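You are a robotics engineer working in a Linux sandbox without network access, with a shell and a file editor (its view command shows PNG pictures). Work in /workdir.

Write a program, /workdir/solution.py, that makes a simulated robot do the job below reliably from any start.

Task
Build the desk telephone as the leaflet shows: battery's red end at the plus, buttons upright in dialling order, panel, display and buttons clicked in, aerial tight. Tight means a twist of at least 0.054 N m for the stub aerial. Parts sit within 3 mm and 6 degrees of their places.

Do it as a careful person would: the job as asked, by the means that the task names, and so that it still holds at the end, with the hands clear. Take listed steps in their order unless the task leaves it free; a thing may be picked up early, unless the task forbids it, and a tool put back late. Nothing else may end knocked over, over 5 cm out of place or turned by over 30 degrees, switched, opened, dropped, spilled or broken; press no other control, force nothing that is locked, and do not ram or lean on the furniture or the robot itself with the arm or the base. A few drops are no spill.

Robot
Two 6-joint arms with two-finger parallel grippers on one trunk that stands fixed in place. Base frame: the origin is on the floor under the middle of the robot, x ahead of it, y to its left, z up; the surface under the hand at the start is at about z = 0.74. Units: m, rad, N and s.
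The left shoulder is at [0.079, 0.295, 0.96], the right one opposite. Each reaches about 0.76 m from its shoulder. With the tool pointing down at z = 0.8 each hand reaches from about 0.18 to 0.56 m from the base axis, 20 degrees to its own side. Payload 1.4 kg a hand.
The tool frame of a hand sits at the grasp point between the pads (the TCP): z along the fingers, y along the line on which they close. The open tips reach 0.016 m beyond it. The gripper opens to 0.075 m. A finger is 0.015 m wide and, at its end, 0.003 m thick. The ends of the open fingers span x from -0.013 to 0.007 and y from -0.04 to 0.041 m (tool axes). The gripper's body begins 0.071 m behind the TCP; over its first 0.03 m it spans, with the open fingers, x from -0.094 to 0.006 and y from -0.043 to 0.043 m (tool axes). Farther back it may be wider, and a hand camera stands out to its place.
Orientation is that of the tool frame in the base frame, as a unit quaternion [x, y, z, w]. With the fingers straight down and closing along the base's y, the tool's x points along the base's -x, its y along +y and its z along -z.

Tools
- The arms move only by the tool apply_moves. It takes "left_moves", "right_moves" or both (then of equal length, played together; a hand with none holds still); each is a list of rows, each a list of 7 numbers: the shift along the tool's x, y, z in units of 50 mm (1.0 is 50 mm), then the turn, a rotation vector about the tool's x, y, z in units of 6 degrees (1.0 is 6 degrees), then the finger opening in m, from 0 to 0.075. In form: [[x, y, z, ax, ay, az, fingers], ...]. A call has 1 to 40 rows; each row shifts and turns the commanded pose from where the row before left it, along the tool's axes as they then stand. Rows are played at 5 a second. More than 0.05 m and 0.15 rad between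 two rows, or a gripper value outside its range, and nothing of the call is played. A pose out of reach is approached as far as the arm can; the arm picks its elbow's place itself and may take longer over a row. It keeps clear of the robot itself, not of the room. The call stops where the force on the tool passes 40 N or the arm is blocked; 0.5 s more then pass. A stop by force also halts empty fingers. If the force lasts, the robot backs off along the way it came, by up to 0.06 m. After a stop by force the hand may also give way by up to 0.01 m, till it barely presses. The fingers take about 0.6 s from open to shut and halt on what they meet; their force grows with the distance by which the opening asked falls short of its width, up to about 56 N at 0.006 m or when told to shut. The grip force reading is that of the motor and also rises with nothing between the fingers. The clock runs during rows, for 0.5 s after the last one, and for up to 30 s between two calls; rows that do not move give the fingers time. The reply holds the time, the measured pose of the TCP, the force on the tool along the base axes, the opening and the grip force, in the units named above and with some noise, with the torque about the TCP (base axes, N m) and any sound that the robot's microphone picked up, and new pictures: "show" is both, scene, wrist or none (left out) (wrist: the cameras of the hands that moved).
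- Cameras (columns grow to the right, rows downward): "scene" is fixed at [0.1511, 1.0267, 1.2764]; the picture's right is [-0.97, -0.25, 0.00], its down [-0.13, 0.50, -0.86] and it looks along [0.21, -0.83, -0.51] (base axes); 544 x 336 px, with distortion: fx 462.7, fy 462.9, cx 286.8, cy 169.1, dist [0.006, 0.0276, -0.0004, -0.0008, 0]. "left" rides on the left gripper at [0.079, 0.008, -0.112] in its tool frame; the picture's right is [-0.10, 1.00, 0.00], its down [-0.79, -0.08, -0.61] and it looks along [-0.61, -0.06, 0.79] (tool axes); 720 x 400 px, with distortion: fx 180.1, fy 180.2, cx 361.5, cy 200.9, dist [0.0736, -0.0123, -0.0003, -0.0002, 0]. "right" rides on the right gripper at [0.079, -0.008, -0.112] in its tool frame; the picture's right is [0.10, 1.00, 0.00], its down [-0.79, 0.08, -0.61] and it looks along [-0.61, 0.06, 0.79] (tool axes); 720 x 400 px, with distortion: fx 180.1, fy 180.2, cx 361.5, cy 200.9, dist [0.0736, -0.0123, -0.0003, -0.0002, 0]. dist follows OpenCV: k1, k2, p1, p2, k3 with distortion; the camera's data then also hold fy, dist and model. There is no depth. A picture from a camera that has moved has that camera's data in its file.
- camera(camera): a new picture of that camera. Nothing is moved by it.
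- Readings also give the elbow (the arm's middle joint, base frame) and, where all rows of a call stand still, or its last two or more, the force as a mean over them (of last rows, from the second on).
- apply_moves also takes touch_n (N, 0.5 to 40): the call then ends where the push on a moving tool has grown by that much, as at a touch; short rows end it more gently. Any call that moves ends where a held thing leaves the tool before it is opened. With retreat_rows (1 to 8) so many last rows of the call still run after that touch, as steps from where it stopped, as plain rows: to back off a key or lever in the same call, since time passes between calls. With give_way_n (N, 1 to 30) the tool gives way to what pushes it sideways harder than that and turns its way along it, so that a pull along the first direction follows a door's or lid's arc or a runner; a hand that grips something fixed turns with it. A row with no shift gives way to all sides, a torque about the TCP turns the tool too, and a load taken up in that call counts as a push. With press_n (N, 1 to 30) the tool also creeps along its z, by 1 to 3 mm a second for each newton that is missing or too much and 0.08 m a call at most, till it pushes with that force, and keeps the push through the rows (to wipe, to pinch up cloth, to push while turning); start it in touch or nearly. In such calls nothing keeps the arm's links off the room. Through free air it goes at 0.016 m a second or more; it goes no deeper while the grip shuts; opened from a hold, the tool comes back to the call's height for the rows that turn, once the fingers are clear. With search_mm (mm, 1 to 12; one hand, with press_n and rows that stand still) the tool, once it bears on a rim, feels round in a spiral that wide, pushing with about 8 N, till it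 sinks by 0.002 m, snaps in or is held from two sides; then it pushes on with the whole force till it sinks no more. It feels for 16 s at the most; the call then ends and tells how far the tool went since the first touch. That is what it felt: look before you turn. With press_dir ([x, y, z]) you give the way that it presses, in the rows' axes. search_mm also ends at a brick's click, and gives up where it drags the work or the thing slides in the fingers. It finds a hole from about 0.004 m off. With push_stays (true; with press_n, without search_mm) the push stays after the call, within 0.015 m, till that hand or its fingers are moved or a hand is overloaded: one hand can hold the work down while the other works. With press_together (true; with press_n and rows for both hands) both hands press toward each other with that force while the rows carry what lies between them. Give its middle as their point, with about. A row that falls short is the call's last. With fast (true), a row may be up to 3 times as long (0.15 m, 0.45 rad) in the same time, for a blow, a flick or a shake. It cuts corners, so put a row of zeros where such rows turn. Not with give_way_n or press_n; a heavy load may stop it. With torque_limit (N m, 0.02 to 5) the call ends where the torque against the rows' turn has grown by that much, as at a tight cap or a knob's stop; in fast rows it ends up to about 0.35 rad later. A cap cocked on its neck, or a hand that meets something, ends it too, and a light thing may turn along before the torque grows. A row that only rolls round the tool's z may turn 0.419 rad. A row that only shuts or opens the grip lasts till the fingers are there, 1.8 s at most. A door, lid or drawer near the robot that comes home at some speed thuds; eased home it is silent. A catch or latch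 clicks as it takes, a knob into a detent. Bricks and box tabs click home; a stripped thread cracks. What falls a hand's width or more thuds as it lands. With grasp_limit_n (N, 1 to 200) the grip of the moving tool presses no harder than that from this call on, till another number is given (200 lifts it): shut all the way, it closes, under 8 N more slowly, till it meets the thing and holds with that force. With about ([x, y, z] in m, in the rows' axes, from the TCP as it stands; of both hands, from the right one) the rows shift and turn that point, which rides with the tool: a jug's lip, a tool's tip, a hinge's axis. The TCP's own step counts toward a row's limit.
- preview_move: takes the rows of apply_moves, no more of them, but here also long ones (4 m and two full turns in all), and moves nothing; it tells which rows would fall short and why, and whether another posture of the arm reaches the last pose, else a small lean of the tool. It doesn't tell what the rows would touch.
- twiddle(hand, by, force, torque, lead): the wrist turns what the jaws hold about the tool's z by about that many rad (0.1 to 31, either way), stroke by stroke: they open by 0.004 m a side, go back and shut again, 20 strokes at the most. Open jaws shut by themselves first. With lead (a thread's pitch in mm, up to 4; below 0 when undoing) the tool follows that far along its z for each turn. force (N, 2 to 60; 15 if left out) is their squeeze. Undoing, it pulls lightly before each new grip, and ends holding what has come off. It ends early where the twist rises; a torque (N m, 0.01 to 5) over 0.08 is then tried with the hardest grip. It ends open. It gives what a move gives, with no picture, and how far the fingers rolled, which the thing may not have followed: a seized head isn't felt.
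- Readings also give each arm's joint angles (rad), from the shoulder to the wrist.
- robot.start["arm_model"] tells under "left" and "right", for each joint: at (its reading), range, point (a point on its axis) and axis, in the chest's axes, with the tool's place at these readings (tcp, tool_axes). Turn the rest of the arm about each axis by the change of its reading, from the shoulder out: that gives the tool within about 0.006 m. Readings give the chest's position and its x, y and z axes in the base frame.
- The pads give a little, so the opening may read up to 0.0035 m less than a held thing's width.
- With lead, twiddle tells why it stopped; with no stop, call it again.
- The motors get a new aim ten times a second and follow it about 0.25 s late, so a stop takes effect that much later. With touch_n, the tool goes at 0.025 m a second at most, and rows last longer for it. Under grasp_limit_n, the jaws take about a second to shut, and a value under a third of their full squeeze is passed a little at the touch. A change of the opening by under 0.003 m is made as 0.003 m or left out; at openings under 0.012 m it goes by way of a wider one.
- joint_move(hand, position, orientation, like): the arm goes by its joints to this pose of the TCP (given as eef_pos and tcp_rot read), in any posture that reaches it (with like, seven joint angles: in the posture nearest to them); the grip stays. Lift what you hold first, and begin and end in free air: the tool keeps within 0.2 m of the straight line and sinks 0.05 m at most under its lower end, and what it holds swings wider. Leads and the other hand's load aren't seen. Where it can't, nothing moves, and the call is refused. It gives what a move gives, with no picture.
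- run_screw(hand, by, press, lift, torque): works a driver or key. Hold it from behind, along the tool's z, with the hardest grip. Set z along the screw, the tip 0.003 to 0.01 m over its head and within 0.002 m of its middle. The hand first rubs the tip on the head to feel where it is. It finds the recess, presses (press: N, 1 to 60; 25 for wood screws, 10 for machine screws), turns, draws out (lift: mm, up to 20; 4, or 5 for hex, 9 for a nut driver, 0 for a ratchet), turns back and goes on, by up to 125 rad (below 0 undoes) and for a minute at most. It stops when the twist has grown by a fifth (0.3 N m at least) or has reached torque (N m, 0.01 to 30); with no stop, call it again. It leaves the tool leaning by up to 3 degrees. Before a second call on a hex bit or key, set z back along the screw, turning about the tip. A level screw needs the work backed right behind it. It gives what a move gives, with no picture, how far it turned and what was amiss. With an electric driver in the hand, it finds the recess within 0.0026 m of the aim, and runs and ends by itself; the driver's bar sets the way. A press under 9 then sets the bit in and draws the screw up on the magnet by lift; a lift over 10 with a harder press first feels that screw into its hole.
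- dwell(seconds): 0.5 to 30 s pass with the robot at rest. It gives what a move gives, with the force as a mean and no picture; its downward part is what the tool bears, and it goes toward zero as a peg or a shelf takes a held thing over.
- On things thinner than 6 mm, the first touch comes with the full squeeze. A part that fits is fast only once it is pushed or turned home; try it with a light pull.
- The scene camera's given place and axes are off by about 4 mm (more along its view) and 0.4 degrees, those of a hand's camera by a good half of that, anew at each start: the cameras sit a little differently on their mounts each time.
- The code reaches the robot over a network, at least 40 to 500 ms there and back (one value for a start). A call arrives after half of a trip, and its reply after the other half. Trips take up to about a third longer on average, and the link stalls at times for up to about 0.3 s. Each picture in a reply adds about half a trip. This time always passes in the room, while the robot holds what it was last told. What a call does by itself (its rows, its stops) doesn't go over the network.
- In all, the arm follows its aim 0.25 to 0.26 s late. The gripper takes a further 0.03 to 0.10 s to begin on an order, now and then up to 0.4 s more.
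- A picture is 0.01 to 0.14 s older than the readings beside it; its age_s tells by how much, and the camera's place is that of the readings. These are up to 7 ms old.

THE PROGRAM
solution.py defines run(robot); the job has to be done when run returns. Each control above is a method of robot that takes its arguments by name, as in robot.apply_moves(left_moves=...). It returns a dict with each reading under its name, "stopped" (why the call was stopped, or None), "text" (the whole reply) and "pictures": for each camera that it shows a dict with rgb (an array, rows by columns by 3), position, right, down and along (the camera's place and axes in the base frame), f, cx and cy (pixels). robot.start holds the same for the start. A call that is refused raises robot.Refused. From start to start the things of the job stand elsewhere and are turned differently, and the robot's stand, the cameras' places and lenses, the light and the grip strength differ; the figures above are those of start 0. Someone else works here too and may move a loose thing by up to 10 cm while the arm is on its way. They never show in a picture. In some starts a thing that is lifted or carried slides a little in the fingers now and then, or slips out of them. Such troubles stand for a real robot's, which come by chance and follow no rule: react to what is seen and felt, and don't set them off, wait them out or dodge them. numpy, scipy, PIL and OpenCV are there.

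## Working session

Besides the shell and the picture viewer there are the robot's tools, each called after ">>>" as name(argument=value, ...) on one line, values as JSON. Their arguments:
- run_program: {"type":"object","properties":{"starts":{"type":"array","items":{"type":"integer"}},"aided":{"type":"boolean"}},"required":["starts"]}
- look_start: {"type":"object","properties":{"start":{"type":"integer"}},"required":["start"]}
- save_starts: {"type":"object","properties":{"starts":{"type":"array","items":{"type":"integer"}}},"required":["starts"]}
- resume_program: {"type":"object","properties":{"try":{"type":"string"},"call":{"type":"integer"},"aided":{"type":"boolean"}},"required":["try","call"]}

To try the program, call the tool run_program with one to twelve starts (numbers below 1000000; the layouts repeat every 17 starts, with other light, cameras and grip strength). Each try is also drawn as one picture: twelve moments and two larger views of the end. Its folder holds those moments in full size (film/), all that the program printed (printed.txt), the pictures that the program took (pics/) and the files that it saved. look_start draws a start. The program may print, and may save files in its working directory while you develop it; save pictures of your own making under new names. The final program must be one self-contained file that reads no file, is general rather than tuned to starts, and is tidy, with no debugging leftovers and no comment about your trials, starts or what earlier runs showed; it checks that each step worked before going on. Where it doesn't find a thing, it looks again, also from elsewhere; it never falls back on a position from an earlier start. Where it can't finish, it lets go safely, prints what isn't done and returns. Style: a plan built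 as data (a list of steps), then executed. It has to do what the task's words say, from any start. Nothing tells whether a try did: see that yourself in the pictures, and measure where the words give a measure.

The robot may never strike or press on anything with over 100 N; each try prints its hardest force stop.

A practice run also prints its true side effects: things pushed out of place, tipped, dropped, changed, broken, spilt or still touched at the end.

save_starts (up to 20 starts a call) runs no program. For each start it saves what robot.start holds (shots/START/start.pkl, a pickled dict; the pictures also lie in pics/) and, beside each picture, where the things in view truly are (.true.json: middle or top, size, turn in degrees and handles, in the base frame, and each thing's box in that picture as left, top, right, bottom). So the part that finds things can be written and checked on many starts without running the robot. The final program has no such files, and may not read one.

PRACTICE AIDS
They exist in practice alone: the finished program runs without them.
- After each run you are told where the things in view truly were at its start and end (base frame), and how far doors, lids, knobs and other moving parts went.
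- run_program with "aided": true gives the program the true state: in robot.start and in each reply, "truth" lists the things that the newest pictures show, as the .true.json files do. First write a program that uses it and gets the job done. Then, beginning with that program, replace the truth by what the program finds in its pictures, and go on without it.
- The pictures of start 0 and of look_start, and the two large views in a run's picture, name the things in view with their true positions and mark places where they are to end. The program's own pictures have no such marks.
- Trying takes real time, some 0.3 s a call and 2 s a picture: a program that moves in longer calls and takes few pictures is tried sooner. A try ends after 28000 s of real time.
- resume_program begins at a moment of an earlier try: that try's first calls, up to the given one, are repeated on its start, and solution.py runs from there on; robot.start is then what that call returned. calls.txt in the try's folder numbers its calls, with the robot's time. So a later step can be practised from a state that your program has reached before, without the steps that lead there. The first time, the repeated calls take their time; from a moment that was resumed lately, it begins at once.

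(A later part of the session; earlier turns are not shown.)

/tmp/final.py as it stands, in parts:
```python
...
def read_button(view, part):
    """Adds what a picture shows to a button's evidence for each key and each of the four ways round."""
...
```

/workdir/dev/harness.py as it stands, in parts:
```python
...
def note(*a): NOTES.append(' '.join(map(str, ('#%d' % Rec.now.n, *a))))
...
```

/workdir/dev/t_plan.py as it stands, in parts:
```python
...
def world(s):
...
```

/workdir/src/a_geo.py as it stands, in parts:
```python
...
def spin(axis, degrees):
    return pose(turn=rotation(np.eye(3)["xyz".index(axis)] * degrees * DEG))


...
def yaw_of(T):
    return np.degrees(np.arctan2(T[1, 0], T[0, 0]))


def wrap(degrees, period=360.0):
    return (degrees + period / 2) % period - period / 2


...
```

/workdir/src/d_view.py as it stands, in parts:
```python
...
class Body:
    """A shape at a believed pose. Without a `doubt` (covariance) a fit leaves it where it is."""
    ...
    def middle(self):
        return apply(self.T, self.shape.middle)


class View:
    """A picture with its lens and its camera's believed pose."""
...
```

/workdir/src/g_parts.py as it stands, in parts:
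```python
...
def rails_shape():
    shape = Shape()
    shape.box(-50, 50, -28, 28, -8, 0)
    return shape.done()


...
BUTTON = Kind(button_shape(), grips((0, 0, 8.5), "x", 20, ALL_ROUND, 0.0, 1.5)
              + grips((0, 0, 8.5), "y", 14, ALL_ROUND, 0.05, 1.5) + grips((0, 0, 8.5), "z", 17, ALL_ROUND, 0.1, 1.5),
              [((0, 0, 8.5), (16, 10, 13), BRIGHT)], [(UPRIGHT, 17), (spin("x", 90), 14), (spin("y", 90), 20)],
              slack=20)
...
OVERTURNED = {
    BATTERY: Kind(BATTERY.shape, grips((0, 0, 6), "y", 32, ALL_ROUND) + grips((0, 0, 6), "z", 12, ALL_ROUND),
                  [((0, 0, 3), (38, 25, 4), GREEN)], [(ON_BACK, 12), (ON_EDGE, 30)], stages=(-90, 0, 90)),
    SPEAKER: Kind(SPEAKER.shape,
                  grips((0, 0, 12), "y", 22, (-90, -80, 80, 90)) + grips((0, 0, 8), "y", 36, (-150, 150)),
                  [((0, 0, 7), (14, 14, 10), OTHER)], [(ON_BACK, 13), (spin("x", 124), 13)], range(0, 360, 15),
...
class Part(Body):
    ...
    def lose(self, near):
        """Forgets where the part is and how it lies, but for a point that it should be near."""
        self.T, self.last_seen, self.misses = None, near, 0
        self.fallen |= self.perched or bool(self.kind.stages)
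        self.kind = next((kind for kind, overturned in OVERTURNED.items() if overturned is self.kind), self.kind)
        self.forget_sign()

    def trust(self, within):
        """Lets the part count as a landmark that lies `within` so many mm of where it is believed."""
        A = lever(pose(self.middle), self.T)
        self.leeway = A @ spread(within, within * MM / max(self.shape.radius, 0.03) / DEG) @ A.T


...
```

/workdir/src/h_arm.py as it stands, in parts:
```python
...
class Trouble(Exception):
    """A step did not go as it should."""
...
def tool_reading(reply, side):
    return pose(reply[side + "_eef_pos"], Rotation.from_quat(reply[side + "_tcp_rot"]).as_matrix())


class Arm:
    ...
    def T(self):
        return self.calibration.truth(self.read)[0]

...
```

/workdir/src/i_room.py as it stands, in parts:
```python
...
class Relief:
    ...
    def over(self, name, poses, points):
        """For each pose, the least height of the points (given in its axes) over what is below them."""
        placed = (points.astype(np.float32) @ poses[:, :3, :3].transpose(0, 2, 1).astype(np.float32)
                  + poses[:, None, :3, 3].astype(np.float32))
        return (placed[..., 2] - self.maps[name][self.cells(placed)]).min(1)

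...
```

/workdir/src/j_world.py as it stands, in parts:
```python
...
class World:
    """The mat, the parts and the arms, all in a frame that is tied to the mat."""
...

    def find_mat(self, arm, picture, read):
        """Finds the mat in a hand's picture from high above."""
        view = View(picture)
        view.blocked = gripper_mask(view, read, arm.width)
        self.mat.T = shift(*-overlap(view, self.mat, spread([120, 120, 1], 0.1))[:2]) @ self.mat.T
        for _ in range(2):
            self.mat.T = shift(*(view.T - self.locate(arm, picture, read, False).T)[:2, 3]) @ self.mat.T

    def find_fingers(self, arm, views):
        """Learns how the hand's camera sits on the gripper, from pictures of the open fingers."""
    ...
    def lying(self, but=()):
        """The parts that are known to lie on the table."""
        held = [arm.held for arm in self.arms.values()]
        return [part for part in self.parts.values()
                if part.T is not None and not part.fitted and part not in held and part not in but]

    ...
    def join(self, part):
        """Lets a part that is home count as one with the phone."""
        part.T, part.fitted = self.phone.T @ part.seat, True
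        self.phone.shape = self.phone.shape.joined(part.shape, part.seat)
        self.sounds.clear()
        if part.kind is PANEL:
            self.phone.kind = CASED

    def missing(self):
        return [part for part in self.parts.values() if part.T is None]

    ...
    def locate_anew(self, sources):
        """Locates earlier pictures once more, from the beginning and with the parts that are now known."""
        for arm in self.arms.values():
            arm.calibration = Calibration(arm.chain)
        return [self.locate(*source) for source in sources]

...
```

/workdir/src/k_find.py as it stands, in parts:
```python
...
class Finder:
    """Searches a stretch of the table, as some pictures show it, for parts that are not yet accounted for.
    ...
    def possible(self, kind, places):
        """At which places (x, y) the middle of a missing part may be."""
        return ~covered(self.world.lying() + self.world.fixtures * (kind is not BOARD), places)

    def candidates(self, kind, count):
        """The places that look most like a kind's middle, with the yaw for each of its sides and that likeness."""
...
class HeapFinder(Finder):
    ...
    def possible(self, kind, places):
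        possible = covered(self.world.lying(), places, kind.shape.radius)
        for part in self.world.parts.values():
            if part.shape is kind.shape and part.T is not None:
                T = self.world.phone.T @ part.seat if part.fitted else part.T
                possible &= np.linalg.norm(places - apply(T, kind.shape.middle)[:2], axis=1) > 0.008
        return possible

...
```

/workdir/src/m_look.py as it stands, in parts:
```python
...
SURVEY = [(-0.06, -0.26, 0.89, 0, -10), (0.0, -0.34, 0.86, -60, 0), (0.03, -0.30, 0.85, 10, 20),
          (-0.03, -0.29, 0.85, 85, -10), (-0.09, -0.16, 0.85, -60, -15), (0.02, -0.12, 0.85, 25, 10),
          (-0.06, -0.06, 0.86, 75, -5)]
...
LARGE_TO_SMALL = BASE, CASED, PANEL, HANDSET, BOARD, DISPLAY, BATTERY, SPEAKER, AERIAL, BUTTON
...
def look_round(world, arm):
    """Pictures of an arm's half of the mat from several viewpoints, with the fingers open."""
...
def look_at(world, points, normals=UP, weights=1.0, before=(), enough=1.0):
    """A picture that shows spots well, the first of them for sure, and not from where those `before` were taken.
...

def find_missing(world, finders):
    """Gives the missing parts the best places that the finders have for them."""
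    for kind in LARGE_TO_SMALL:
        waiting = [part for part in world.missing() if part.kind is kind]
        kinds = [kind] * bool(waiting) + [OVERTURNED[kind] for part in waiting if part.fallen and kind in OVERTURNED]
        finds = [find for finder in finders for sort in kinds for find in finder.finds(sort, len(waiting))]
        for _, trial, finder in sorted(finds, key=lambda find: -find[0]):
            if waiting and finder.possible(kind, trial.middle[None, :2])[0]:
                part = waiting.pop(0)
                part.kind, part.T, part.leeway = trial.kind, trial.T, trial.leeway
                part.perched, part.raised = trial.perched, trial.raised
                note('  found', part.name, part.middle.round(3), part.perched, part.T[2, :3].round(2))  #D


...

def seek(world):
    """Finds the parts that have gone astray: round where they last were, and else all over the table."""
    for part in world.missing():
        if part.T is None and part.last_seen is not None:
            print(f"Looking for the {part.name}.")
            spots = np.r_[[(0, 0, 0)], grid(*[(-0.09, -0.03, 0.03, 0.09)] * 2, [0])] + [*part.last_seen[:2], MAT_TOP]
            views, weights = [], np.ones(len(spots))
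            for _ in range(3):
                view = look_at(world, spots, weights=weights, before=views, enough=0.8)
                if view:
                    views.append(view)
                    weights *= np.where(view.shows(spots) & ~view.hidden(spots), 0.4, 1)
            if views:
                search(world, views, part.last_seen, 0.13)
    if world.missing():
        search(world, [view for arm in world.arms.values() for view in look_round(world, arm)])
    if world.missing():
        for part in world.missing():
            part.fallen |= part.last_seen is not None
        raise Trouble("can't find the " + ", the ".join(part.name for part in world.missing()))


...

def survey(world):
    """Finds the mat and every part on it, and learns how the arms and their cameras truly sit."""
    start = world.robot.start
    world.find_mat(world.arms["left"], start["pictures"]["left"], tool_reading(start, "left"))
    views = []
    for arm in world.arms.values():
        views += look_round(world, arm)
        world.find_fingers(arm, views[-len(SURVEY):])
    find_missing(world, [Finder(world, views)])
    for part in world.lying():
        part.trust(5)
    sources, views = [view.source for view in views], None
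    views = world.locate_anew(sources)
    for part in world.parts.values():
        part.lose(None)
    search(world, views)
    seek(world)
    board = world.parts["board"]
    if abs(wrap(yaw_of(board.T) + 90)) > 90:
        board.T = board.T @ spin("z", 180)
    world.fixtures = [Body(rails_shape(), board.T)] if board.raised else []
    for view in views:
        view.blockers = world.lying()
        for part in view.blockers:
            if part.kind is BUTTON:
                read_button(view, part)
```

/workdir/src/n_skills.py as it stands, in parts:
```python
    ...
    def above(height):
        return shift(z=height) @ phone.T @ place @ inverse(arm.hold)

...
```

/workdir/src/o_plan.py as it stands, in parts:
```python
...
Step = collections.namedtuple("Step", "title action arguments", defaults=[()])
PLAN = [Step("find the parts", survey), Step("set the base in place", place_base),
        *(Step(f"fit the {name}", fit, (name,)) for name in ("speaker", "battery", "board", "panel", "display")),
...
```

```bash
cd /workdir; cat src/l_route.py; sed -n 150,268p src/g_parts.py; cat src/f_calib.py
```

```text
# ---------------------------------------------------------------- choosing grips, and places to grip anew

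HOVER = 0.03
SPANS = range(30, 106, 15)
Hop = collections.namedtuple("Hop", "cost arm start grip rise end release")


class Stuck(Trouble):
    """No grip will do for a part as it lies."""


def effort(world, arm, relief, kind, poses, spare, seated=False):
    """For each pose of a part and each of its grips, what it costs the arm to hold it so (inf where it can't).

    The fingers are taken to stand `spare` (m) wider than the part.
    """
    tools = poses[:, None] @ kind.tools
    lean = np.degrees(np.arccos(np.clip(-tools[..., 2, 2], -1, 1)))
    steepest = (2 if kind is AERIAL else 32) if seated else (60 if kind is AERIAL or kind.stages else 46)
    steepest, costs = steepest + 4 * world.daring * (steepest > 2), np.full(lean.shape, np.inf)
    rise = shift(z=0.055 / (1 + world.daring) if kind is AERIAL and seated else HOVER)
    level = abs(tools[..., 2, 1]) < 0.4 + 0.1 * world.daring
    for width in np.unique(kind.widths):
        index = np.nonzero((lean < steepest) & level & (kind.widths == width))
        q, room = arm.calibration.postures(tools[index])
        room += 0.04 * world.daring
        index, q, room = tuple(i[room > 0.02] for i in index), q[room > 0.02], room[room > 0.02]
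        if len(q):
            room = np.minimum(room, arm.calibration.postures(rise @ tools[index])[1] + 0.04 * world.daring)
            free = relief.clearance(arm, tools[index], q, min(OPEN, width + spare)) + 0.0015 * world.daring
            cost = ((1.0 if seated else 0.4) * (lean[index] / 40) ** 2 + 8 * np.maximum(0, 0.25 - room) ** 2
                    + 0.3 * np.maximum(0, 1 - free / 0.004) + kind.costs[index[1]])
            costs[index] = np.where((room > 0.01) & (free > (-0.001 if seated else 0.0005)), cost, np.inf)
    return costs


def free_places(world, relief, part):
    """Poses on the mat where the part can be set down: as it lies now, or on a side that is nearer to upright."""
    shape = part.shape
    now = laid_flat(shape, part.T)
    sides = [laid_flat(shape, T) for T in (np.eye(4), spin("x", 90), spin("x", -90))]
    stages = [grounded(shape, spin("y", degrees)) for degrees in part.kind.stages]
    sides = [now] * int(now[2, 2] < 0.5) + (stages or sides[:3 if now[2, 2] < -0.5 else 1])
    step, turn = (0.025, 20) if stages or part.kind in (BUTTON, AERIAL, SPEAKER) else (0.015, 15)
    spots = grid(np.arange(-0.15, 0.1, step), np.arange(-0.405, 0.41, step)) + world.mat.T[:2, 3]
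    turns = np.array([spin("z", yaw) for yaw in range(0, 360, turn)])
    poses = (np.array([shift(x, y, MAT_TOP) for x, y in spots])[:, None] @ turns).reshape(-1, 4, 4)
    places = []
    for side in sides:
        side = shift(*-apply(side, shape.middle)[:2]) @ side
        bulk = grid(*(np.linspace(a, b, 2 + int((b - a) / 0.02)) for a, b in zip(shape.low, shape.high)))
        outline = np.unique(np.round(apply(side, bulk) * [1, 1, 0], 4), axis=0)
        borne = outline * (0.4 if part.kind in (BOARD, DISPLAY) else 1.0)
        corners = borne @ poses[:, :3, :3].transpose(0, 2, 1) + poses[:, None, :3, 3] - world.mat.T[:3, 3]
        on_mat = (abs(corners[..., :2]) < MAT.high[:2] + (0.006 if part is world.phone else -0.008)).all((1, 2))
        places.append(poses[on_mat & (relief.over("coarse", poses, outline) > -MM)] @ shift(z=-MAT_TOP) @ side)
    return np.concatenate(places)


def toppling(kind, costs):
    """Setting-down costs, given that a part may be let go leaning a little. Also returns the grips to pose by."""
    options = costs[:, kind.neighbours] + kind.tilts / 40
    return options.min(2), kind.neighbours[np.arange(costs.shape[1]), options.argmin(2)]


def first_hop(world, part, goal, seated=True):
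    """The first of the fewest and easiest carries that bring a part to a goal, or an overturned one upright.

    `start` and `end` are the part's poses before and after the carry. A part that lies among other things may be
    taken higher up than usual, by `rise`. `release` is None if the carry ends at the goal, else the grip whose tool
    pose is used to set the part down.
    """
    kind, arms = part.kind, list(world.arms.values())
    reliefs = [world.relief(arm, but=[part]) for arm in arms]
    starts, goals = part.T @ kind.twins, goal @ kind.twins

    def table(poses, spare, seated=False):
        return np.array([effort(world, arm, relief, kind, poses, spare, seated) for arm, relief in zip(arms, reliefs)])

    rises = np.arange(4 if part.perched else 1) * 0.002
    picking = np.array([table(shift(z=rise) @ starts, 0.012) + 150 * rise for rise in rises])
    picking, rises, ending = picking.min(0), rises[picking.argmin(0)], table(goals, 0.004, seated)
    if kind.stages:
        ending[:] = np.inf
    elif not np.isfinite(ending.min()):
        raise Trouble(f"no hand gets at the place for the {part.name}")
    holding, ends, releases = ending.min(1), goals[ending.argmin(1)], np.full(ending.shape[::2], -1)
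    if (picking.min(1) + holding).min() > 1.8:
        places = free_places(world, world.relief(None, but=[part]), part)
        spots = places[:, :2, 3]
        detour = np.linalg.norm(spots - part.T[:2, 3], axis=1) + np.linalg.norm(spots - goal[:2, 3], axis=1)
        crowded = reliefs[0].maps["links"][reliefs[0].cells(places[:, :3, 3])] > MAT_TOP + MM
        taking = table(places, 0.012)
        setting, posed = map(np.array, zip(*(toppling(kind, costs) for costs in taking)))
        for _ in range(3):
            onward = (taking + holding[:, None]).min((0, 2))
            if len(kind.twins) > 2:
                spot = np.unique(spots.round(3), axis=0, return_inverse=True)[1]
                onward = minimum(onward, spot, spot)
            if kind.stages:
                onward[places[:, 2, 2] > 0.5] = 0
            total = setting + (onward + 1.0 + detour + 0.15 * crowded)[:, None]
            best, better = total.argmin(1), total.min(1) < holding
            holding = np.minimum(holding, total.min(1))
            ends[better] = places[best[better]]
            releases[better] = np.take_along_axis(posed, best[:, None], 1)[:, 0][better]
    total = picking + holding[:, None]
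    a, twin, grip = np.unravel_index(total.argmin(), total.shape)
    if not np.isfinite(total.min()):
        raise Stuck(f"no way is open to move the {part.name}")
    release = releases[a, grip] if releases[a, grip] >= 0 else None
    return Hop(total.min(), arms[a], starts[twin], grip, rises[a, twin, grip], ends[a, grip], release)


def stroke_efforts(world, arm, relief, seats):
    """For strokes of each of the `SPANS`, each pose of the aerial's seat and each of its twins, taken clockwise: what
    it costs the arm to turn the aerial on from there."""
    poses = (seats[:, None] @ AERIAL.twins[::-1]).reshape(-1, 4, 4)
    costs = effort(world, arm, relief, AERIAL, poses, 0.018, True)[:, 0].reshape(len(seats), -1)
    return np.array([np.max([np.roll(costs, -k, axis=1) for k in range(span // 15 + 1)], axis=0) + 45 / (span - 10)
                     for span in SPANS])


def bench_place(world):
    """The place for the base where the hands get at all the seats most easily, or None if it is best left alone."""
    phone, arms = world.phone, list(world.arms.values())
    bare = Relief(world.mat, [])
    places = np.concatenate([[phone.T], free_places(world, world.relief(None, but=[phone]), phone)])
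    costs = np.min([stroke_efforts(world, arm, bare, places @ world.parts["aerial"].seat)[1:].min((0, 2))
                    for arm in arms], axis=0)
    for name in ("speaker", "battery", "board", "panel", "display", "handset",
                 "button 1", "button call", "button *", "button #"):
        part, open_ = world.parts[name], np.isfinite(costs)
        weight = 3 if part.kind is BUTTON else 1
        seats = places[open_] @ part.seat
        twins = part.kind.twins[::max(1, len(part.kind.twins) // 8)]
        efforts = np.array([[effort(world, arm, bare, part.kind, seats @ twin, 0.004, True).min(1) for twin in twins]
                            for arm in arms])
        costs[open_] += weight * efforts.min((0, 1))
    note('bench', len(places), 'now %.2f' % costs[0], 'best', np.sort(costs)[:3])  #D
    costs[1:] += 0.7 + np.linalg.norm(places[1:, :2, 3] - phone.T[:2, 3], axis=1)
    order = np.argsort(costs)
    firsts = np.unique([round(yaw_of(T)) for T in places[order]], return_index=True)[1]
    best, board = (np.inf, 0), world.parts["board"]
    for k in order[np.sort(firsts)][:10]:
        if costs[k] >= best[0]:
            break
        try:
            cost = costs[k] + (first_hop(world, phone, places[k], False).cost if k else 0)
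            phone.T = places[k]
            best = min(best, (cost + first_hop(world, board, phone.T @ board.seat).cost, k))
            note('   choice', k, places[k][:2, 3], round(yaw_of(places[k])), round(costs[k], 2), round(cost, 2), best)  #D
        except Trouble:
            continue
        finally:
            phone.T = places[0]
    k = best[1] if np.isfinite(best[0]) else order[0]
    return places[k] if k else None

class Kind:
    """What parts of one sort have in common.

    `paint` lists patches (middle and size, in mm) with their tint, and `sides` the ways they may lie, each with the
    height where their outline is crispest. Turned about their upright by one of the `twins` (degrees), they are as
    before. They may be let go on the mat while they still lean by `slack` degrees. Overturned ones are rolled upright
    by way of the `stages` (degrees about their y).
    """

    def __init__(self, shape, ways, paint=(), sides=(), twins=(0,), slack=0, stages=()):
        self.shape, self.sides, self.stages = shape, sides, stages
        ways = [(tool, width, cost) for tool, width, cost in ways
                if shape.distance(apply(tool, hand_points(75)[1])).min() > 0.008
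                and (not width or shape.distance(apply(tool, hand_points(round(width / MM))[0])).min() > 0)]
        self.tools, self.widths, self.costs = map(np.array, zip(*ways))
        self.twins = np.array([spin("z", degrees) for degrees in twins])
        self.paint = [((middle + grid(*[(-0.5, 0, 0.5)] * 3) * size) * MM, tint) for middle, size, tint in paint]
        tips = self.tools @ shift(z=TIP)
        between = np.linalg.inv(tips)[:, None] @ tips
        tilts = np.degrees(np.arccos(np.clip(between[..., 2, 2], -1, 1)))
        tilts[(between[..., 1, 1] < 0.999) | (abs(between[..., :3, 3]).max(-1) > 0.002) | (tilts > slack + 1)] = np.inf
        self.neighbours, self.tilts = np.argsort(tilts)[:, :5], np.sort(tilts)[:, :5]


LEANS, ALL_ROUND, UPRIGHT = range(-30, 41, 10), range(-180, 180, 10), np.eye(4)
MAT = mat_shape()
BASE = Kind(base_shape(), grips((-64.4, 0, 12), "x", 61.3, LEANS, 0.3) + grips((93.4, 0, 10), "x", 3.3, LEANS, 0.2)
            + grips((0, 88.4, 10), "y", 3.3, LEANS) + grips((0, -88.4, 11), "y", 3.3, LEANS),
            [((0, 0, 15), (160, 150, 0), PALE)], [(UPRIGHT, 24)])
PANEL = Kind(panel_shape(), grips((-8, 60, 16.5), "y", 40, LEANS, floor=15)
             + grips((28.2, 60, 16.5), "x", 3.6, LEANS, 0.5, floor=15),
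             [((0, 0, 14), (110, 160, 0), DARK)], [(UPRIGHT, 14)])
BATTERY = Kind(battery_shape(), grips((0, 0, 6.5), "y", 32, LEANS) + grips((0, 0, 6.5), "x", 46, LEANS, 0.1),
               [((-7, 0, 12), (26, 25, 0), GREEN), ((16, 0, 12), (8, 24, 0), RED)], [(UPRIGHT, 12)], slack=10)
SPEAKER = Kind(speaker_shape(), grips((0, 0, 7), "y", 22, LEANS, floor=5),
               [((0, 0, 14), (10, 10, 0), OTHER), ((0, 0, 4), (22, 22, 0), OTHER)], [(UPRIGHT, 3)],
               range(0, 360, 15), slack=10)
BOARD = Kind(board_shape(), grips((0, 0, 5.3), "y", 28, LEANS, floor=3.8)
             + grips((0, 0, 5), "x", 34, LEANS, 0.05, floor=3)
             + [way for side in (-1, 1) for way in grips((side * 10, 0, 5.3), "y", 28, (30, 40), 0.25, floor=3.8)
                + grips((0, side * 7, 5), "x", 34, (30, 40), 0.25, floor=3)],
             [((side * 35, 0, 1.6), (20, 44, 0), GREEN) for side in (-1, 1)], [(shift(z=0.008), 9), (UPRIGHT, 3)],
             slack=10)
DISPLAY = Kind(display_shape(), grips((0, 0, 12.5), "y", 32, LEANS, floor=11.7),
               [((0, 4, 18), (60, 12, 0), PALE)] + [((side * 28, -11, 18), (14, 4, 0), DARK) for side in (-1, 1)],
               [(UPRIGHT, 17)], slack=10)
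BUTTON = Kind(button_shape(), grips((0, 0, 8.5), "x", 20, ALL_ROUND, 0.0, 1.5)
              + grips((0, 0, 8.5), "y", 14, ALL_ROUND, 0.05, 1.5) + grips((0, 0, 8.5), "z", 17, ALL_ROUND, 0.1, 1.5),
              [((0, 0, 8.5), (16, 10, 13), BRIGHT)], [(UPRIGHT, 17), (spin("x", 90), 14), (spin("y", 90), 20)],
              slack=20)
AERIAL = Kind(aerial_shape(), grips((0, 0, 35), "x", 13.6, [0]) + grips((0, 0, 38), "x", 13.6, [-55, -45, 45, 55])
              + grips((0, 0, 32), "x", 13.8, [-125, -110, -90, -70, 70, 90, 110, 125], 0.0, -3.0),
              [((0, 0, 34), (6, 6, 58), DARK)], [(spin("x", 92.5), 9), (UPRIGHT, 9)], range(0, 360, 15))
HANDSET = Kind(handset_shape(), [way for y, width in ((0, 38), (-20, 38), (20, 38), (-50, 44.2), (50, 44.2))
                                 for way in grips((0, y, 14), "x", width, LEANS, abs(y) / 60, floor=13)],
               [((0, 0, 36), (24, 140, 0), PALE)], [(UPRIGHT, 29)], (0, 180))
CASED = Kind(BASE.shape.joined(PANEL.shape, seat(29, 0, 19.8)), grips((-91.8, 59, 18), "x", 6.3, [0]),
             [((-64, 0, 24), (50, 160, 0), PALE), ((29, 0, 34), (120, 160, 0), DARK)], [(UPRIGHT, 29)])
SPOT = Kind(spot_shape(), grips((0, 0, 0), "y", 0, LEANS, floor=0), twins=range(0, 180, 15))
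ON_BACK, ON_EDGE = spin("y", 180), spin("x", 90)
CUP_GRIPS = (0, 13, (-140, -130, 130, 140)), (-8, 7, (-70, 70)), (8, 7, (-70, 70))
OVERTURNED = {
    BATTERY: Kind(BATTERY.shape, grips((0, 0, 6), "y", 32, ALL_ROUND) + grips((0, 0, 6), "z", 12, ALL_ROUND),
                  [((0, 0, 3), (38, 25, 4), GREEN)], [(ON_BACK, 12), (ON_EDGE, 30)], stages=(-90, 0, 90)),
    SPEAKER: Kind(SPEAKER.shape,
                  grips((0, 0, 12), "y", 22, (-90, -80, 80, 90)) + grips((0, 0, 8), "y", 36, (-150, 150)),
                  [((0, 0, 7), (14, 14, 10), OTHER)], [(ON_BACK, 13), (spin("x", 124), 13)], range(0, 360, 15),
                  stages=(-124, -42, 42, 124)),
    DISPLAY: Kind(DISPLAY.shape, grips((0, 0, 9), "y", 32, ALL_ROUND) + grips((0, 0, 9), "z", 18, ALL_ROUND),
                  [((0, 0, 9), (70, 24, 12), OTHER)], [(ON_BACK, 17), (ON_EDGE, 30)], stages=(-90, 0, 90)),
    HANDSET: Kind(HANDSET.shape, [way for y in (-59, 59) for x, z, pitches in CUP_GRIPS
                                  for way in grips((x, y, z), "y", 44.2, pitches)],
                  [((0, 0, 27), (24, 140, 10), PALE)], [(ON_BACK, 25), (spin("y", 90), 36)], (0, 180),
                  stages=(-85, -35, 35, 85))}


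class Part(Body):
    """A part with its `seat` in the base's frame, which it enters `depth` (mm) before it is home.

    One that clicks in has a `spot` to press on and needs about that `push` (N). A loose one is `perched` on other
    things, or else lies `raised` so far over the mat; one that has `fallen` may be anywhere. `misses` counts the
    pictures in a row that have not borne it out, `fumbles` the times that the fingers have failed to take it, and
    `screwed` how far (rad) it is screwed on. While it lies overturned, its `kind` is the one that says how to right it.
    """

    def __init__(self, name, kind, place=None, depth=0, spot=None, push=0):
        super().__init__(kind.shape, None)
        self.name, self.kind, self.seat, self.depth, self.spot, self.push = name, kind, place, depth * MM, spot, push
        self.fitted, self.perched, self.raised, self.leeway = False, False, 0.0, None
        self.misses, self.fumbles, self.screwed, self.last_seen, self.fallen = 0, 0, 0.0, None, False
        self.forget_sign()

    def forget_sign(self):
        """Drops the `evidence` for what is written on a button and which way round, and the `margins` that it gives."""
        self.evidence, self.margins = np.zeros((len(KEYS), 4)), (0, 0)

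    def lose(self, near):
        """Forgets where the part is and how it lies, but for a point that it should be near."""
        self.T, self.last_seen, self.misses = None, near, 0
        self.fallen |= self.perched or bool(self.kind.stages)
        self.kind = next((kind for kind, overturned in OVERTURNED.items() if overturned is self.kind), self.kind)
        self.forget_sign()

    def trust(self, within):
        """Lets the part count as a landmark that lies `within` so many mm of where it is believed."""
        A = lever(pose(self.middle), self.T)
        self.leeway = A @ spread(within, within * MM / max(self.shape.radius, 0.03) / DEG) @ A.T


def all_parts():
    parts = [Part("base", BASE), Part("speaker", SPEAKER, seat(58, -42, 5), 4),
             Part("battery", BATTERY, seat(2, -42, 5), 4), Part("board", BOARD, seat(29, 44, 9), 7),
             Part("panel", PANEL, seat(29, 0, 19.8), 4.4, seat(-2, 0.5, 14), 24),
             Part("display", DISPLAY, seat(15, 60, 33.8), 10, seat(0, 0, 18), 24),
             Part("aerial", AERIAL, seat(79, 74, 35.3), 5.5), Part("handset", HANDSET, seat(-66, 0, 16), 8)]
    parts += [Part("button " + key, BUTTON, seat(29 + x, y, 26.8), 7, seat(0, 0, 17), 13)
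              for key, (x, y) in KEYS.items()]
    return {part.name: part for part in parts}


# ---------------------------------------------------------------- where an arm truly is

class Calibration:
    """Learns from located pictures how an arm's true pose departs from its readings.

    Every link may sit a little askew and every joint gives under the weight beyond it. What is left
    over in the last picture is taken to hold for postures near that picture's.
    """

    noise = spread(0.6, 0.12)

    def __init__(self, chain):
        self.chain = chain
        self.pivots = np.vstack([chain.points, chain.tool[:3, 3]])
        links = [spread(15, 1.0)] + [spread(1.5, 0.25) for _ in range(5)] + [spread(4, 0.5)]
        for link, axis in zip(links, chain.axes):
            link[3:, 3:] += np.outer(axis, axis) * (2.5 * DEG) ** 2
        self.prior = block_diag(*links, np.diag(np.full(6, 0.02 ** 2)))
        self.values, self.covariance = np.zeros(len(self.prior)), self.prior
        self.sightings = []
        self.left_over = np.zeros(6), self.noise, chain.home

    def model(self, q, derive=True):
        """The tool's poses for the postures q (n by 6), and their derivatives by the values."""
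        chain = self.chain
        frames = np.array(chain.links(q)[1:])
        places = np.einsum("jnab,jb->jna", frames[..., :3, :3], chain.points) + frames[..., :3, 3]
        axes = np.einsum("jnab,jb->jna", frames[..., :3, :3], chain.axes)
        hand = frames[5, :, :3, :3] @ (chain.wrist + chain.tool[:3, 3]) / 2 + frames[5, :, :3, 3]
        loads = np.array([sum(np.einsum("na,na->n", np.cross(mass - places[j], -UP), axes[j])
                              for mass in (places[2], places[3], hand)[np.clip(j - 1, 0, 2):]) for j in range(6)])
        F, stages = np.tile(np.eye(4), (len(q), 1, 1)), []
        for j, (pivot, error) in enumerate(zip(self.pivots, self.values[:42].reshape(7, 6))):
            stages.append((F[:, :3, :3], F[:, :3, :3] @ (pivot + error[:3]) + F[:, :3, 3]))
            F = F @ pose(pivot + error[:3], rotation(error[3:])) @ shift(*-pivot)
            if j < 6:
                F = F @ turns_about(chain.axes[j], pivot, q[:, j] - chain.home[j] + self.values[42 + j] * loads[j])
        T = F @ chain.tool
        if not derive:
            return T
        J = np.zeros((len(q), 6, len(self.values)))
        for j, (turn, place) in enumerate(stages):
            J[:, :3, 6 * j:6 * j + 3] = J[:, 3:, 6 * j + 3:6 * j + 6] = turn
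            J[:, :3, 6 * j + 3:6 * j + 6] = np.cross(turn, (T[:, :3, 3] - place)[:, :, None], axis=1)
            if j < 6:
                J[:, :, 42 + j] = J[:, :, 6 * j + 3:6 * j + 6] @ chain.axes[j] * loads[j][:, None]
        return T, J

    def truth(self, read):
        """The true pose of the tool for a pose that is read, and its covariance."""
        q = self.chain.solve(read)[0]
        T, J = (item[0] for item in self.model(q[None]))
        rest, doubt, posture = self.left_over
        near = np.exp(-np.linalg.norm(q - posture) / 0.5)
        return nudge(T, near * rest), J @ self.covariance @ J.T + near ** 2 * doubt + (1.1 - near ** 2) * self.noise

    def reading(self, T):
        """The pose that is read when the tool truly is at T."""
        read = T
        for _ in range(4):
            read = read @ inverse(self.truth(read)[0]) @ T
        return read

    def postures(self, T):
        """Roughly the joint angles that take the tool to many true poses, and their room as in Chain.solve."""
        q, room = self.chain.solve(T)
        near = room > -0.35
        if near.any():
            read = self.chain.forward(q[near]) @ np.linalg.inv(self.model(q[near], False)) @ T[near]
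            q[near], room[near] = self.chain.solve(read)
        return q, room

    def move_tool(self, change):
        """Takes in that the tool lies elsewhere on the hand than the sightings so far assumed."""
        self.sightings = [(q, T @ change, weight) for q, T, weight in self.sightings]
        self.fit()

    def learn(self, read, T, information):
        """Takes in that the tool was seen at T, as surely as the information matrix says."""
        weight = np.linalg.solve(np.eye(6) + information @ self.noise, information)
        self.sightings.append((self.chain.solve(read)[0], T, (weight + weight.T) / 2))
        self.fit()

    def fit(self):
        postures, seen, weights = map(np.array, zip(*self.sightings))
        stiffness = np.linalg.inv(self.prior)
        for step in range(4):
            poses, J = self.model(postures)
            errors = np.c_[seen[:, :3, 3] - poses[:, :3, 3],
                           Rotation.from_matrix(seen[:, :3, :3] @ poses[:, :3, :3].transpose(0, 2, 1)).as_rotvec()]
            misfit = np.einsum("na,nab,nb->n", errors, weights, errors)
            trusted = J.transpose(0, 2, 1) @ (weights / (1 + (step > 0) * misfit / 25)[:, None, None])
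            if step < 3:
                self.covariance = np.linalg.inv(stiffness + (trusted @ J).sum(0))
                self.values += self.covariance @ (np.einsum("nka,na->k", trusted, errors) - stiffness @ self.values)
        self.chain.narrow((self.values[:36].reshape(6, 6)[:, 3:] * self.chain.axes).sum(1))
        gain = self.noise @ weights[-1]
        self.left_over = gain @ errors[-1], self.noise - gain @ self.noise, postures[-1]
```

```bash
cd /workdir; dev/save.sh >/dev/null 2>&1; python - <<'EOF'
import re
p='src/m_look.py'; s=open(p).read()
old=s[s.index('def find_missing'):s.index('def seek')]
new='''def find_missing(world, finders, count=1):
    """Gives the missing parts the best places that the finders have for them, the large ones first.

    Returns spots that may be worth a closer look: the last of the `count` likeliest for the largest part left over.
    """
    spots = []
    for kind in LARGE_TO_SMALL:
        waiting = [part for part in world.missing() if part.kind is kind]
        kinds = [kind] * bool(waiting) + [OVERTURNED[kind] for part in waiting if part.fallen and kind in OVERTURNED]
        finds = [find for finder in finders for sort in kinds for find in finder.finds(sort, len(waiting))]
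        for _, trial, finder in sorted(finds, key=lambda find: -find[0]):
            if waiting and finder.possible(kind, trial.middle[None, :2])[0]:
                part = waiting.pop(0)
                part.kind, part.T, part.leeway = trial.kind, trial.T, trial.leeway
                part.perched, part.raised = trial.perched, trial.raised
                note('  found', part.name, part.middle.round(3), part.perched, part.T[2, :3].round(2))  #D
        if waiting and not spots:
            spots = [finder.spot(place) for finder in finders for place, *_ in finder.candidates(kind, count)[-2:]]
    return spots


def search(world, views, middle=None, span=1.0):
    """Looks for the missing parts in some pictures, and in further ones of the likeliest places.

    While a large part is missing, the smaller ones are sought afresh each time, as one may have been given its place.
    """
    sought = world.missing()
    for count in range(1, 5):
        fallen = any(part.fallen for part in world.missing()) and world.phone.T is not None
        finders = [sort(world, views, middle, span) for sort in (Finder, HeapFinder)[:1 + fallen]]
        spots = find_missing(world, finders, count)
        if not world.missing() or count == 4:
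            return
        for spot in spots:
            view = look_at(world, spot[None], before=views)
            views = views + [view] * bool(view)
        largest = max(part.shape.radius for part in world.missing())
        for part in sought:
            if part.shape.radius < largest:
                part.lose(part.last_seen)


'''
s=s.replace(old,new)
old=s[s.index('def survey'):]
new='''def survey(world):
    """Finds every part on the mat, and learns how the arms and their cameras truly sit."""
    views = []
    for arm in world.arms.values():
        views += look_round(world, arm)
        world.find_fingers(arm, views[-len(SURVEY):])
    find_missing(world, [Finder(world, views)])
    for part in world.lying():
        part.trust(5)
    sources, views = [view.source for view in views], None
    views = world.locate_anew(sources)
    for part in world.parts.values():
        part.lose(None)
    search(world, views)
    if world.missing():
        raise Trouble("can't find the " + ", the ".join(part.name for part in world.missing()))
    board = world.parts["board"]
    if abs(wrap(yaw_of(board.T) + 90)) > 90:
        board.T = board.T @ spin("z", 180)
    world.fixtures = [Body(rails_shape(), board.T)] if board.raised else []
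    for view in views:
        view.blockers = world.lying()
        for part in view.blockers:
            if part.kind is BUTTON:
                read_button(view, part)
'''
s=s.replace(old,new)
open(p,'w').write(s)
p='src/j_world.py'; s=open(p).read()
s=s.replace('''    def find_mat(self, arm, picture, read):
        """Finds the mat in a hand's picture from high above."""
        view = View(picture)
''','''    def find_mat(self):
        """Finds the mat in the picture that the left hand has of it from high above at the start."""
        arm, start = self.arms["left"], self.robot.start
        picture, read = start["pictures"]["left"], tool_reading(start, "left")
        view = View(picture)
''')
open(p,'w').write(s)
p='src/o_plan.py'; s=open(p).read()
s=s.replace('''PLAN = [Step("find the parts", survey), Step("set the base in place", place_base),''','''PLAN = [Step("find the mat", World.find_mat), Step("find the parts", survey), Step("set the base in place", place_base),''')
open(p,'w').write(s)
EOF
cat src/*.py | grep -v '#D$' | awk 'length>120'; grep -n "find_mat\|PLAN\[" dev/*.py dev/*.sh | head -30; cat dev/mk.sh; cat dev/x_slip2.py; cat src/h_arm.py
```

```text
dev/data.py:22:    W=World(R); W.find_mat(W.arms['left'],st['pictures']['left']); vs=[]
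dev/ex11.py:2:    W = World(robot); W.find_mat(); known0(W)
dev/ex12.py:2:    W = World(robot); W.find_mat()
dev/ex7.py:54:    W = World(robot); W.find_mat(); known0(W); robot = None
dev/ex8.py:2:    W = World(robot); W.find_mat(); rng = np.random.default_rng(1); out = {}
dev/ex9.py:8:    W = World(robot); W.find_mat(); known0(W)
dev/harness.py:31:    if step is not PLAN[0]:
dev/harness.py:44:    steps = PLAN[[s.title for s in PLAN].index(title):]
dev/harness.py:47:            carry_out(world, PLAN[-1]); print('Not done:', step.title); return
dev/x_aer.py:1:PLAN[:] = [s for s in PLAN if s.title in ("find the parts","set the base in place","fit the panel","fit the display","fit button call","screw on the aerial")]
#!/bin/bash
# mk.sh [dev files]: development build;  mk.sh final: the clean one
cd /workdir
if [ "$1" = final ]; then cat src/*.py | grep -v '#D$' > solution.py
else cat src/*.py > solution.py; printf '\n\nmain = run\n' >> solution.py; cat "$@" dev/harness.py >> solution.py; fi
python -m py_compile solution.py
"lets go of a carried part somewhere on its way, once a part"
SLIPPED = set()
_command = Arm.command
def command(self, aims, rest=0, **options):
    part = self.held
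    if part and len(aims) > 2 and not options and rest == 0 and id(part) not in SLIPPED:
        rng = np.random.default_rng(int(self.reply['t'] * 100) + 7)
        if rng.uniform() < CHANCES.get(part.name.split()[0], 0.8):
            SLIPPED.add(id(part))
            k = max(rng.integers(1, len(aims), 2))
            _command(self, aims[:k])
            self.held, self.opening = None, min(OPEN, self.width + 0.008)
            _command(self, aims[k:k + 1], 2)
            self.opening = 0.0
            _command(self, [], 4)
            self.held = part
            note('SLIPPED', part.name, apply(self.T @ self.hold, part.shape.middle).round(3), self.width, extra(self.reply))
            if not self.holding: raise Halted('dropped for a test')
            return _command(self, aims[k + 1:], rest)
    return _command(self, aims, rest, **options)
Arm.command = command
CHANCES = {'button': 0.12, 'base': 0.2}
CHANCES = {'base': 0.0, 'panel': 0.3, 'board': 0.3}
PLAN = [s for s in PLAN if 'button' not in s.title and 'aerial' not in s.title]


# ---------------------------------------------------------------- moving an arm

RESTS = {"left": flat_pose(0.24, 0.45, 1.0, 30) @ spin("y", 180), "right": shift(0.25, -0.31, 1.0) @ spin("y", 180)}
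SWAYS = [(3, 0), (-3, 0), (0, 3), (0, -3), (4, -3), (4, 3), (-4, 3), (-4, -3)]  # mm along the tool's x and y


class Trouble(Exception):
    """A step did not go as it should."""


class Halted(Trouble):
    """A move was stopped on its way."""


class Sounds(list):
    """The words for what has been heard since a part was last taken up."""

    @property
    def clicked(self):
        return self.count("snap") + self.count("click") > self.count("pop")


def tool_reading(reply, side):
    return pose(reply[side + "_eef_pos"], Rotation.from_quat(reply[side + "_tcp_rot"]).as_matrix())


class Arm:
    """One arm. `T` is where its tool truly is; `read` and `aim` are its measured and its commanded pose.

    The part that is `held` by its `grip` lies at `hold` in the tool's frame, where pictures show it with `clearness`.
    """

    def __init__(self, robot, side, sounds):
        start = robot.start
        self.robot, self.side, self.sounds = robot, side, sounds
        self.chain = Chain(start["arm_model"][side], pose(start["chest position"], np.array(start["chest axes"]).T))
        self.calibration = Calibration(self.chain)
        self.take(start)
        self.aim, self.opening = self.read, OPEN
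        self.mount = inverse(self.read) @ View(start["pictures"][side]).T
        self.held = self.hold = self.grip = self.clearness = None
        self.mat_tone = np.log([90, 120, 155])

    def take(self, reply):
        self.reply = reply
        self.read = tool_reading(reply, self.side)
        self.sounds += re.findall("[a-z]+", reply.get("heard") or "")
        self.width = reply[self.side + "_width"]
        self.push = reply.get(self.side + "_mean force", reply[self.side + "_force"])[2]

    @property
    def T(self):
        return self.calibration.truth(self.read)[0]

    @property
    def holding(self):
        return self.held is not None and self.width > max(self.held.kind.widths[self.grip] - 0.006, 0.0012)

    def own_view(self, view):
        """A picture of this hand's camera in the tool's frame, where only the gripper hides anything."""
        own = view.from_hand(self.mount)
        own.blockers = [Body(gripper(round(self.width / MM)), np.eye(4))]
        return own

    def fit_held(self, view, hold, doubt=None):
        """The hold that fits a picture, given how far it may be off about the pinch, and the picture's support."""
        pinch = lever(shift(z=TIP / 2), hold)
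        body = Body(self.held.shape, hold, None if doubt is None else pinch @ doubt @ pinch.T)
        support = adjust([self.own_view(view)], [body], (1,) if doubt is None else (3, 2, 1.5, 1, 1))[0][0]
        return body.T, support

    def watch_held(self, view, slides=range(13)):
        """Keeps the known hold unless the picture clearly shows that the part has slid or pivoted between the jaws.

        It may have slid down by one of the `slides` (mm). It pivots only under its weight, unless it may have been
        pushed up. Returns whether the part shows at all.
        """
        own, shape, before = self.own_view(view), self.held.shape, self.fit_held(view, self.hold)[1]
        downward = np.r_[-self.T[2, :3] * [1, 0, 1], 0, 0, 0] * MM
        doubt = spread(0.3, [0.4, 2, 0.4]) + 4 * np.outer(downward, downward)
        hold, after = self.fit_held(view, self.hold, doubt)
        if slides and after < 0.75 * self.clearness:
            options, shown = [], len(own.seen(Body(shape, self.hold)))
            for pitch in np.arange(-20, 21) * 2:
                body = Body(shape, shift(z=TIP / 2) @ spin("y", pitch) @ shift(z=-TIP / 2) @ self.hold)
                sinking = (body.middle - apply(self.hold, shape.middle)) @ downward[:3] / MM
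                if min(slides) < 0 or sinking >= 0.008 * abs(pitch) * DEG:
                    scores, amount = agreement([own], body, np.outer(slides, downward), 12)
                    options += [(score / amount, 0.006 * abs(pitch) + 0.01 * abs(slide),
                                 nudge(body.T, slide * downward)) for score, slide in zip(scores, slides)]
            merit = after + 0.1
            for _, oddness, guess in sorted(options, key=lambda option: option[1] - option[0])[:4]:
                other, support = self.fit_held(view, guess, doubt + spread([0.7, 0, 0.7], 0))
                support *= min(1.0, len(own.seen(Body(shape, other))) / max(1, shown))
                if support - oddness > merit:
                    hold, after, merit = other, support, support - oddness
        moved = own.project(apply(hold, shape.points)) - own.project(apply(self.hold, shape.points))
        note('      held %.2f -> %.2f' % (before, after), mmdeg(gap(hold, self.hold)), '%.2f' % ((after - before) * np.sqrt(2 * np.mean(moved ** 2))))  #D
        if after > before + 0.1 and (after - before) * np.sqrt(2 * np.mean(moved ** 2)) > 0.4:
            self.hold = hold
        return max(before, after) > min(0.3, 0.5 * self.clearness)

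    def command(self, aims, rest=0, **options):
        """Leads the commanded pose through the aims, in straight lines, and stays for `rest` rows."""
        rows = []
        for aim in aims:
            start, change = self.aim, gap(aim, self.aim)
            count = int(max(1, np.ceil(np.linalg.norm(change[:3]) / 0.047), np.ceil(np.linalg.norm(change[3:]) / 0.14)))
            for k in range(count):
                step = inverse(self.aim) @ nudge(start, change * (k + 1) / count)
                along, about = step[:3, 3].round(4), rotvec(step).round(4)
                rows.append([*(along / 0.05).tolist(), *(about / (6 * DEG)).tolist(), self.opening])
                self.aim = self.aim @ pose(along, rotation(about))
        rows += [[0, 0, 0, 0, 0, 0, self.opening]] * rest
        for first in range(0, len(rows), 40):
            self.take(self.robot.apply_moves(**{self.side + "_moves": rows[first:first + 40]}, **options))
            if self.reply["stopped"] or any("out of reach" in key for key in self.reply):
                note('   SHORT', mmdeg(gap(self.aim, self.read)), extra(self.reply))  #D
                far, self.aim = apart(self.aim, self.read, 25, 7), self.read
                if self.reply["stopped"] or far or first + 40 < len(rows):
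                    raise Halted(f"the {self.side} arm was held up: {self.reply['stopped'] or 'out of reach'}")
            if self.held and not self.holding:
                raise Trouble(f"the {self.held.name} has left the fingers")

    def mend_aim(self):
        """In free air: allows for rows that the robot has cut short, which leaves its aim about where the tool is."""
        if apart(self.aim, self.read, 11, 3.5):
            note('   MEND', mmdeg(gap(self.aim, self.read)))  #D
            self.aim = self.read

    def set_fingers(self, opening, rest=3):
        self.opening = float(np.clip(opening, 0, OPEN))
        self.command([], rest)

    def step(self, T, rise=0.0, rest=2):
        """Moves the aim by what lies between the tool and a true pose nearby.

        With `rise` it comes down from that far above, so that the joints' friction acts alike every time.
        """
        target = self.calibration.reading(T)
        if self.chain.solve(target)[1] < -0.12:
            raise Trouble(f"the {self.side} arm can't reach there")
        aim = nudge(self.aim, gap(target, self.read))
        if np.linalg.norm(gap(aim, target)[:3]) > 0.022:
            raise Trouble(f"something is in the {self.side} hand's way")
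        self.command([shift(z=rise * share) @ aim for share in ((1, 1, 0.75, 0.5, 0.25, 0) if rise else (0,))], rest)

    def within_reach(self, T):
        """T, or where the arm has no room for that, T with the tool leaning a little to or from the shoulder."""
        sideways = unit(np.cross(UP, T[:3, 3] - self.chain.points[0]))
        poses = np.array([nudge(T, np.r_[0, 0, 0, lean * DEG * sideways])
                          for lean in (0, -2, 2, -4, 4, -7, 7, -11, 11)])
        return poses[np.minimum(self.calibration.postures(poses)[1], 0.03).argmax()]

    def lift(self, height):
        goal = self.calibration.reading(self.within_reach(shift(z=height) @ self.T))
        try:
            self.command([goal])
        except Halted:
            if self.held or "left the tool" not in str(self.reply["stopped"]):
                raise
            self.command([goal])

    def error(self, T, point):
        """By how much a point of the tool has still to move to be where it is at T."""
        return apply(T, point) - apply(self.T, point)

    def settle(self, T, within=1.0, turn=1.0, point=(0, 0, TIP), tries=6):
        """Corrects till a point of the tool is `within` so many mm of where it is at T, and the tool within `turn`
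        degrees. Returns whether it got there."""
        for attempt in range(tries + 1):
            error = self.error(T, point)
            askew = np.linalg.norm(gap(T, self.T)[3:]) > turn * DEG and attempt < tries / 2
            if not askew and np.linalg.norm(error * [1, 1, 0.5]) < within * MM * (1 + 0.1 * attempt):
                return True
            if attempt < tries:
                sideways = unit(np.cross(UP, self.T[:3, 3] - self.chain.points[0]))
                held_back = (error - sideways * (sideways @ error)) * (0.4 if np.linalg.norm(error) < 0.004 else 0)
                self.step(shift(*-held_back) @ (T if askew else shift(*error) @ self.T), 0.008)
                if self.push > 12:
                    raise Trouble(f"the {self.side} hand came down on something")
        return False

    def press(self, force):
        """Pushes down in steps, up to that force or till something clicks."""
        start, depth = self.aim, 0.0
        downward = gap(self.calibration.reading(shift(z=-0.01) @ self.T), self.read) / 0.01
        while not self.sounds.clicked and self.push < force - 1 and depth < 0.035:
            depth += np.clip((force - self.push) / 3000, 0.0015, 0.004)
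            self.command([nudge(start, downward * depth)], 3)
            note('      press %.1f' % (depth / MM), self.reply.get(self.side + '_mean force'), (self.T[:3, 3] / MM).round(1), extra(self.reply))  #D

    def feel(self, seat, is_in):
        """Bears on what the held part has met, and sways toward its seat and then to one side after another, till
        its offset from the seat says that it `is_in`."""
        def offset():
            return (self.T @ self.hold - seat)[:3, 3]

        self.press(8)
        homeward, swayed = -offset() * [1, 1, 0], np.zeros(3)
        sways = apply(spin("z", yaw_of(self.T)), np.c_[SWAYS, np.zeros(len(SWAYS))] * MM)
        for sway in (unit(homeward) * min(np.linalg.norm(homeward) + 0.003, 0.006), *sways):
            if self.sounds.clicked or is_in(offset()):
                break
            self.command([shift(*sway - swayed + (self.push - 7) / 2500 * UP) @ self.aim], 2)
            note('      sway', sway / MM, self.reply.get(self.side + '_mean force'), (offset() / MM).round(1), extra(self.reply))  #D
            swayed = sway
            self.press(7)
        if swayed.any():
            self.command([shift(*-swayed / 2) @ self.aim], 2)

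    def ease(self):
        """Takes back most of a push, but never so much that the hand pulls."""
        if self.push > 5:
            self.command([nudge(self.read, gap(self.aim, self.read) * 4 / self.push)], 2)
```

```bash
cd /workdir; ls | head -50; ls runs* tries* 2>/dev/null | tail -30; cat dev/n.sh; sed -n 1,60p dev/harness.py
```

```text
__pycache__
dev
old
pics
runs
shots
solution.py
src
start0
tools_truth.py
041_start150
041_start151
041_start152
042_start147
043_start19
043_start22
043_start25
043_start28
043_start31
043_start33
044_start33
045_start33
046_start17
046_start18
046_start20
046_start21
046_start23
046_start29
047_start23
048_start20
049_start29
050_start23
051_start146
052_start146
053_start19
053_start22
053_start24
053_start26
053_start27
053_start30
#!/bin/bash
# n.sh run a b [all]
awk -v a=$2 -v b=$3 '{n=substr($1,2)+0} n>=a&&n<=b' /workdir/runs/$1*/notes.txt | { if [ -z "$4" ]; then grep -v "seen mat"; else cat; fi; } | sed 's/np.float64//g; s/  */ /g' | cut -c1-${W:-200}
import pickle, time, traceback, io, zlib, base64, resource
class Rec:
    "logs every call without its pixels"
    now = None
    def __init__(s, robot): s.r, s.start, s.Refused, s.log, s.n = robot, robot.start, robot.Refused, [], 0; Rec.now = s
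    def __getattr__(s, name):
        def call(**kw):
            r = getattr(s.r, name)(**kw); s.n += 1
            s.log.append((name, kw, {**r, 'pictures': {k: {a: b for a, b in p.items() if a != 'rgb'} for k, p in r.get('pictures', {}).items()}}))
            return r
        return call
np.set_printoptions(precision=2, suppress=True, linewidth=170)
NOTES = []
def note(*a): NOTES.append(' '.join(map(str, ('#%d' % Rec.now.n, *a))))
def mmdeg(d): return (np.asarray(d)/np.repeat([MM,DEG],3)).round(1)
def extra(r):
    return ' | '.join(l for l in r['text'].split('\n') if not re.match(r'(t:|left|right|chest|truth|picture)',l))[:400]
class Pk(pickle.Pickler):
    def persistent_id(s, o):
        if o is Rec.now: return ('robot',)
        for k, v in globals().items() if isinstance(o, (Kind, Shape, type)) else ():
            if v is o and (not isinstance(o, type) or o.__module__ == __name__): return ('g', k)
            if isinstance(v, Kind) and v.shape is o: return ('s', k)
        if isinstance(o, dict) and 'rgb' in o: return ('none',)
class Unpk(pickle.Unpickler):
    def persistent_load(s, p):
        return Rec.now if p[0] == 'robot' else globals()[p[1]] if p[0] == 'g' else globals()[p[1]].shape if p[0] == 's' else None
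STATES = {}
_carry_out = carry_out
def carry_out(world, step):
    if step is not PLAN[0]:
        try:
            f = io.BytesIO(); Pk(f).dump((step.title, world)); STATES.setdefault(Rec.now.n, (step.title, zlib.compress(f.getvalue())))
        except Exception as e: note('no state', repr(e))
    note('STEP', step.title)
    return _carry_out(world, step)
def resumed(robot):
    title, world = Unpk(io.BytesIO(zlib.decompress(base64.b85decode(STATE)))).load()
    for name, fresh in all_parts().items():
        for k, v in vars(fresh).items():
            if k in ('seat', 'depth', 'spot') or not hasattr(world.parts[name], k): setattr(world.parts[name], k, v)
    for arm in world.arms.values(): arm.mat_tone = getattr(arm, 'mat_tone', np.log([90, 120, 155]))
    globals().get('prepare', lambda world: None)(world)
    steps = PLAN[[s.title for s in PLAN].index(title):]
    for step in steps[:globals().get('STEPS', 99)]:
        if not carry_out(world, step):
            carry_out(world, PLAN[-1]); print('Not done:', step.title); return
    print('resumed to the end')
def run(robot):
    R = Rec(robot); t = time.process_time()
    try: (resumed if 'STATE' in globals() else main)(R)
    except Exception: note(traceback.format_exc()); print(traceback.format_exc()[-300:])
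    finally:
        print('calls', R.n, 'cpu %.0f' % (time.process_time()-t), 'MB', resource.getrusage(0).ru_maxrss // 1024)
        pickle.dump((robot.start, R.log), open('rec.pkl', 'wb')); open('notes.txt', 'w').write('\n'.join(NOTES) + '\n')
        pickle.dump(STATES, open('states.pkl', 'wb'))
```

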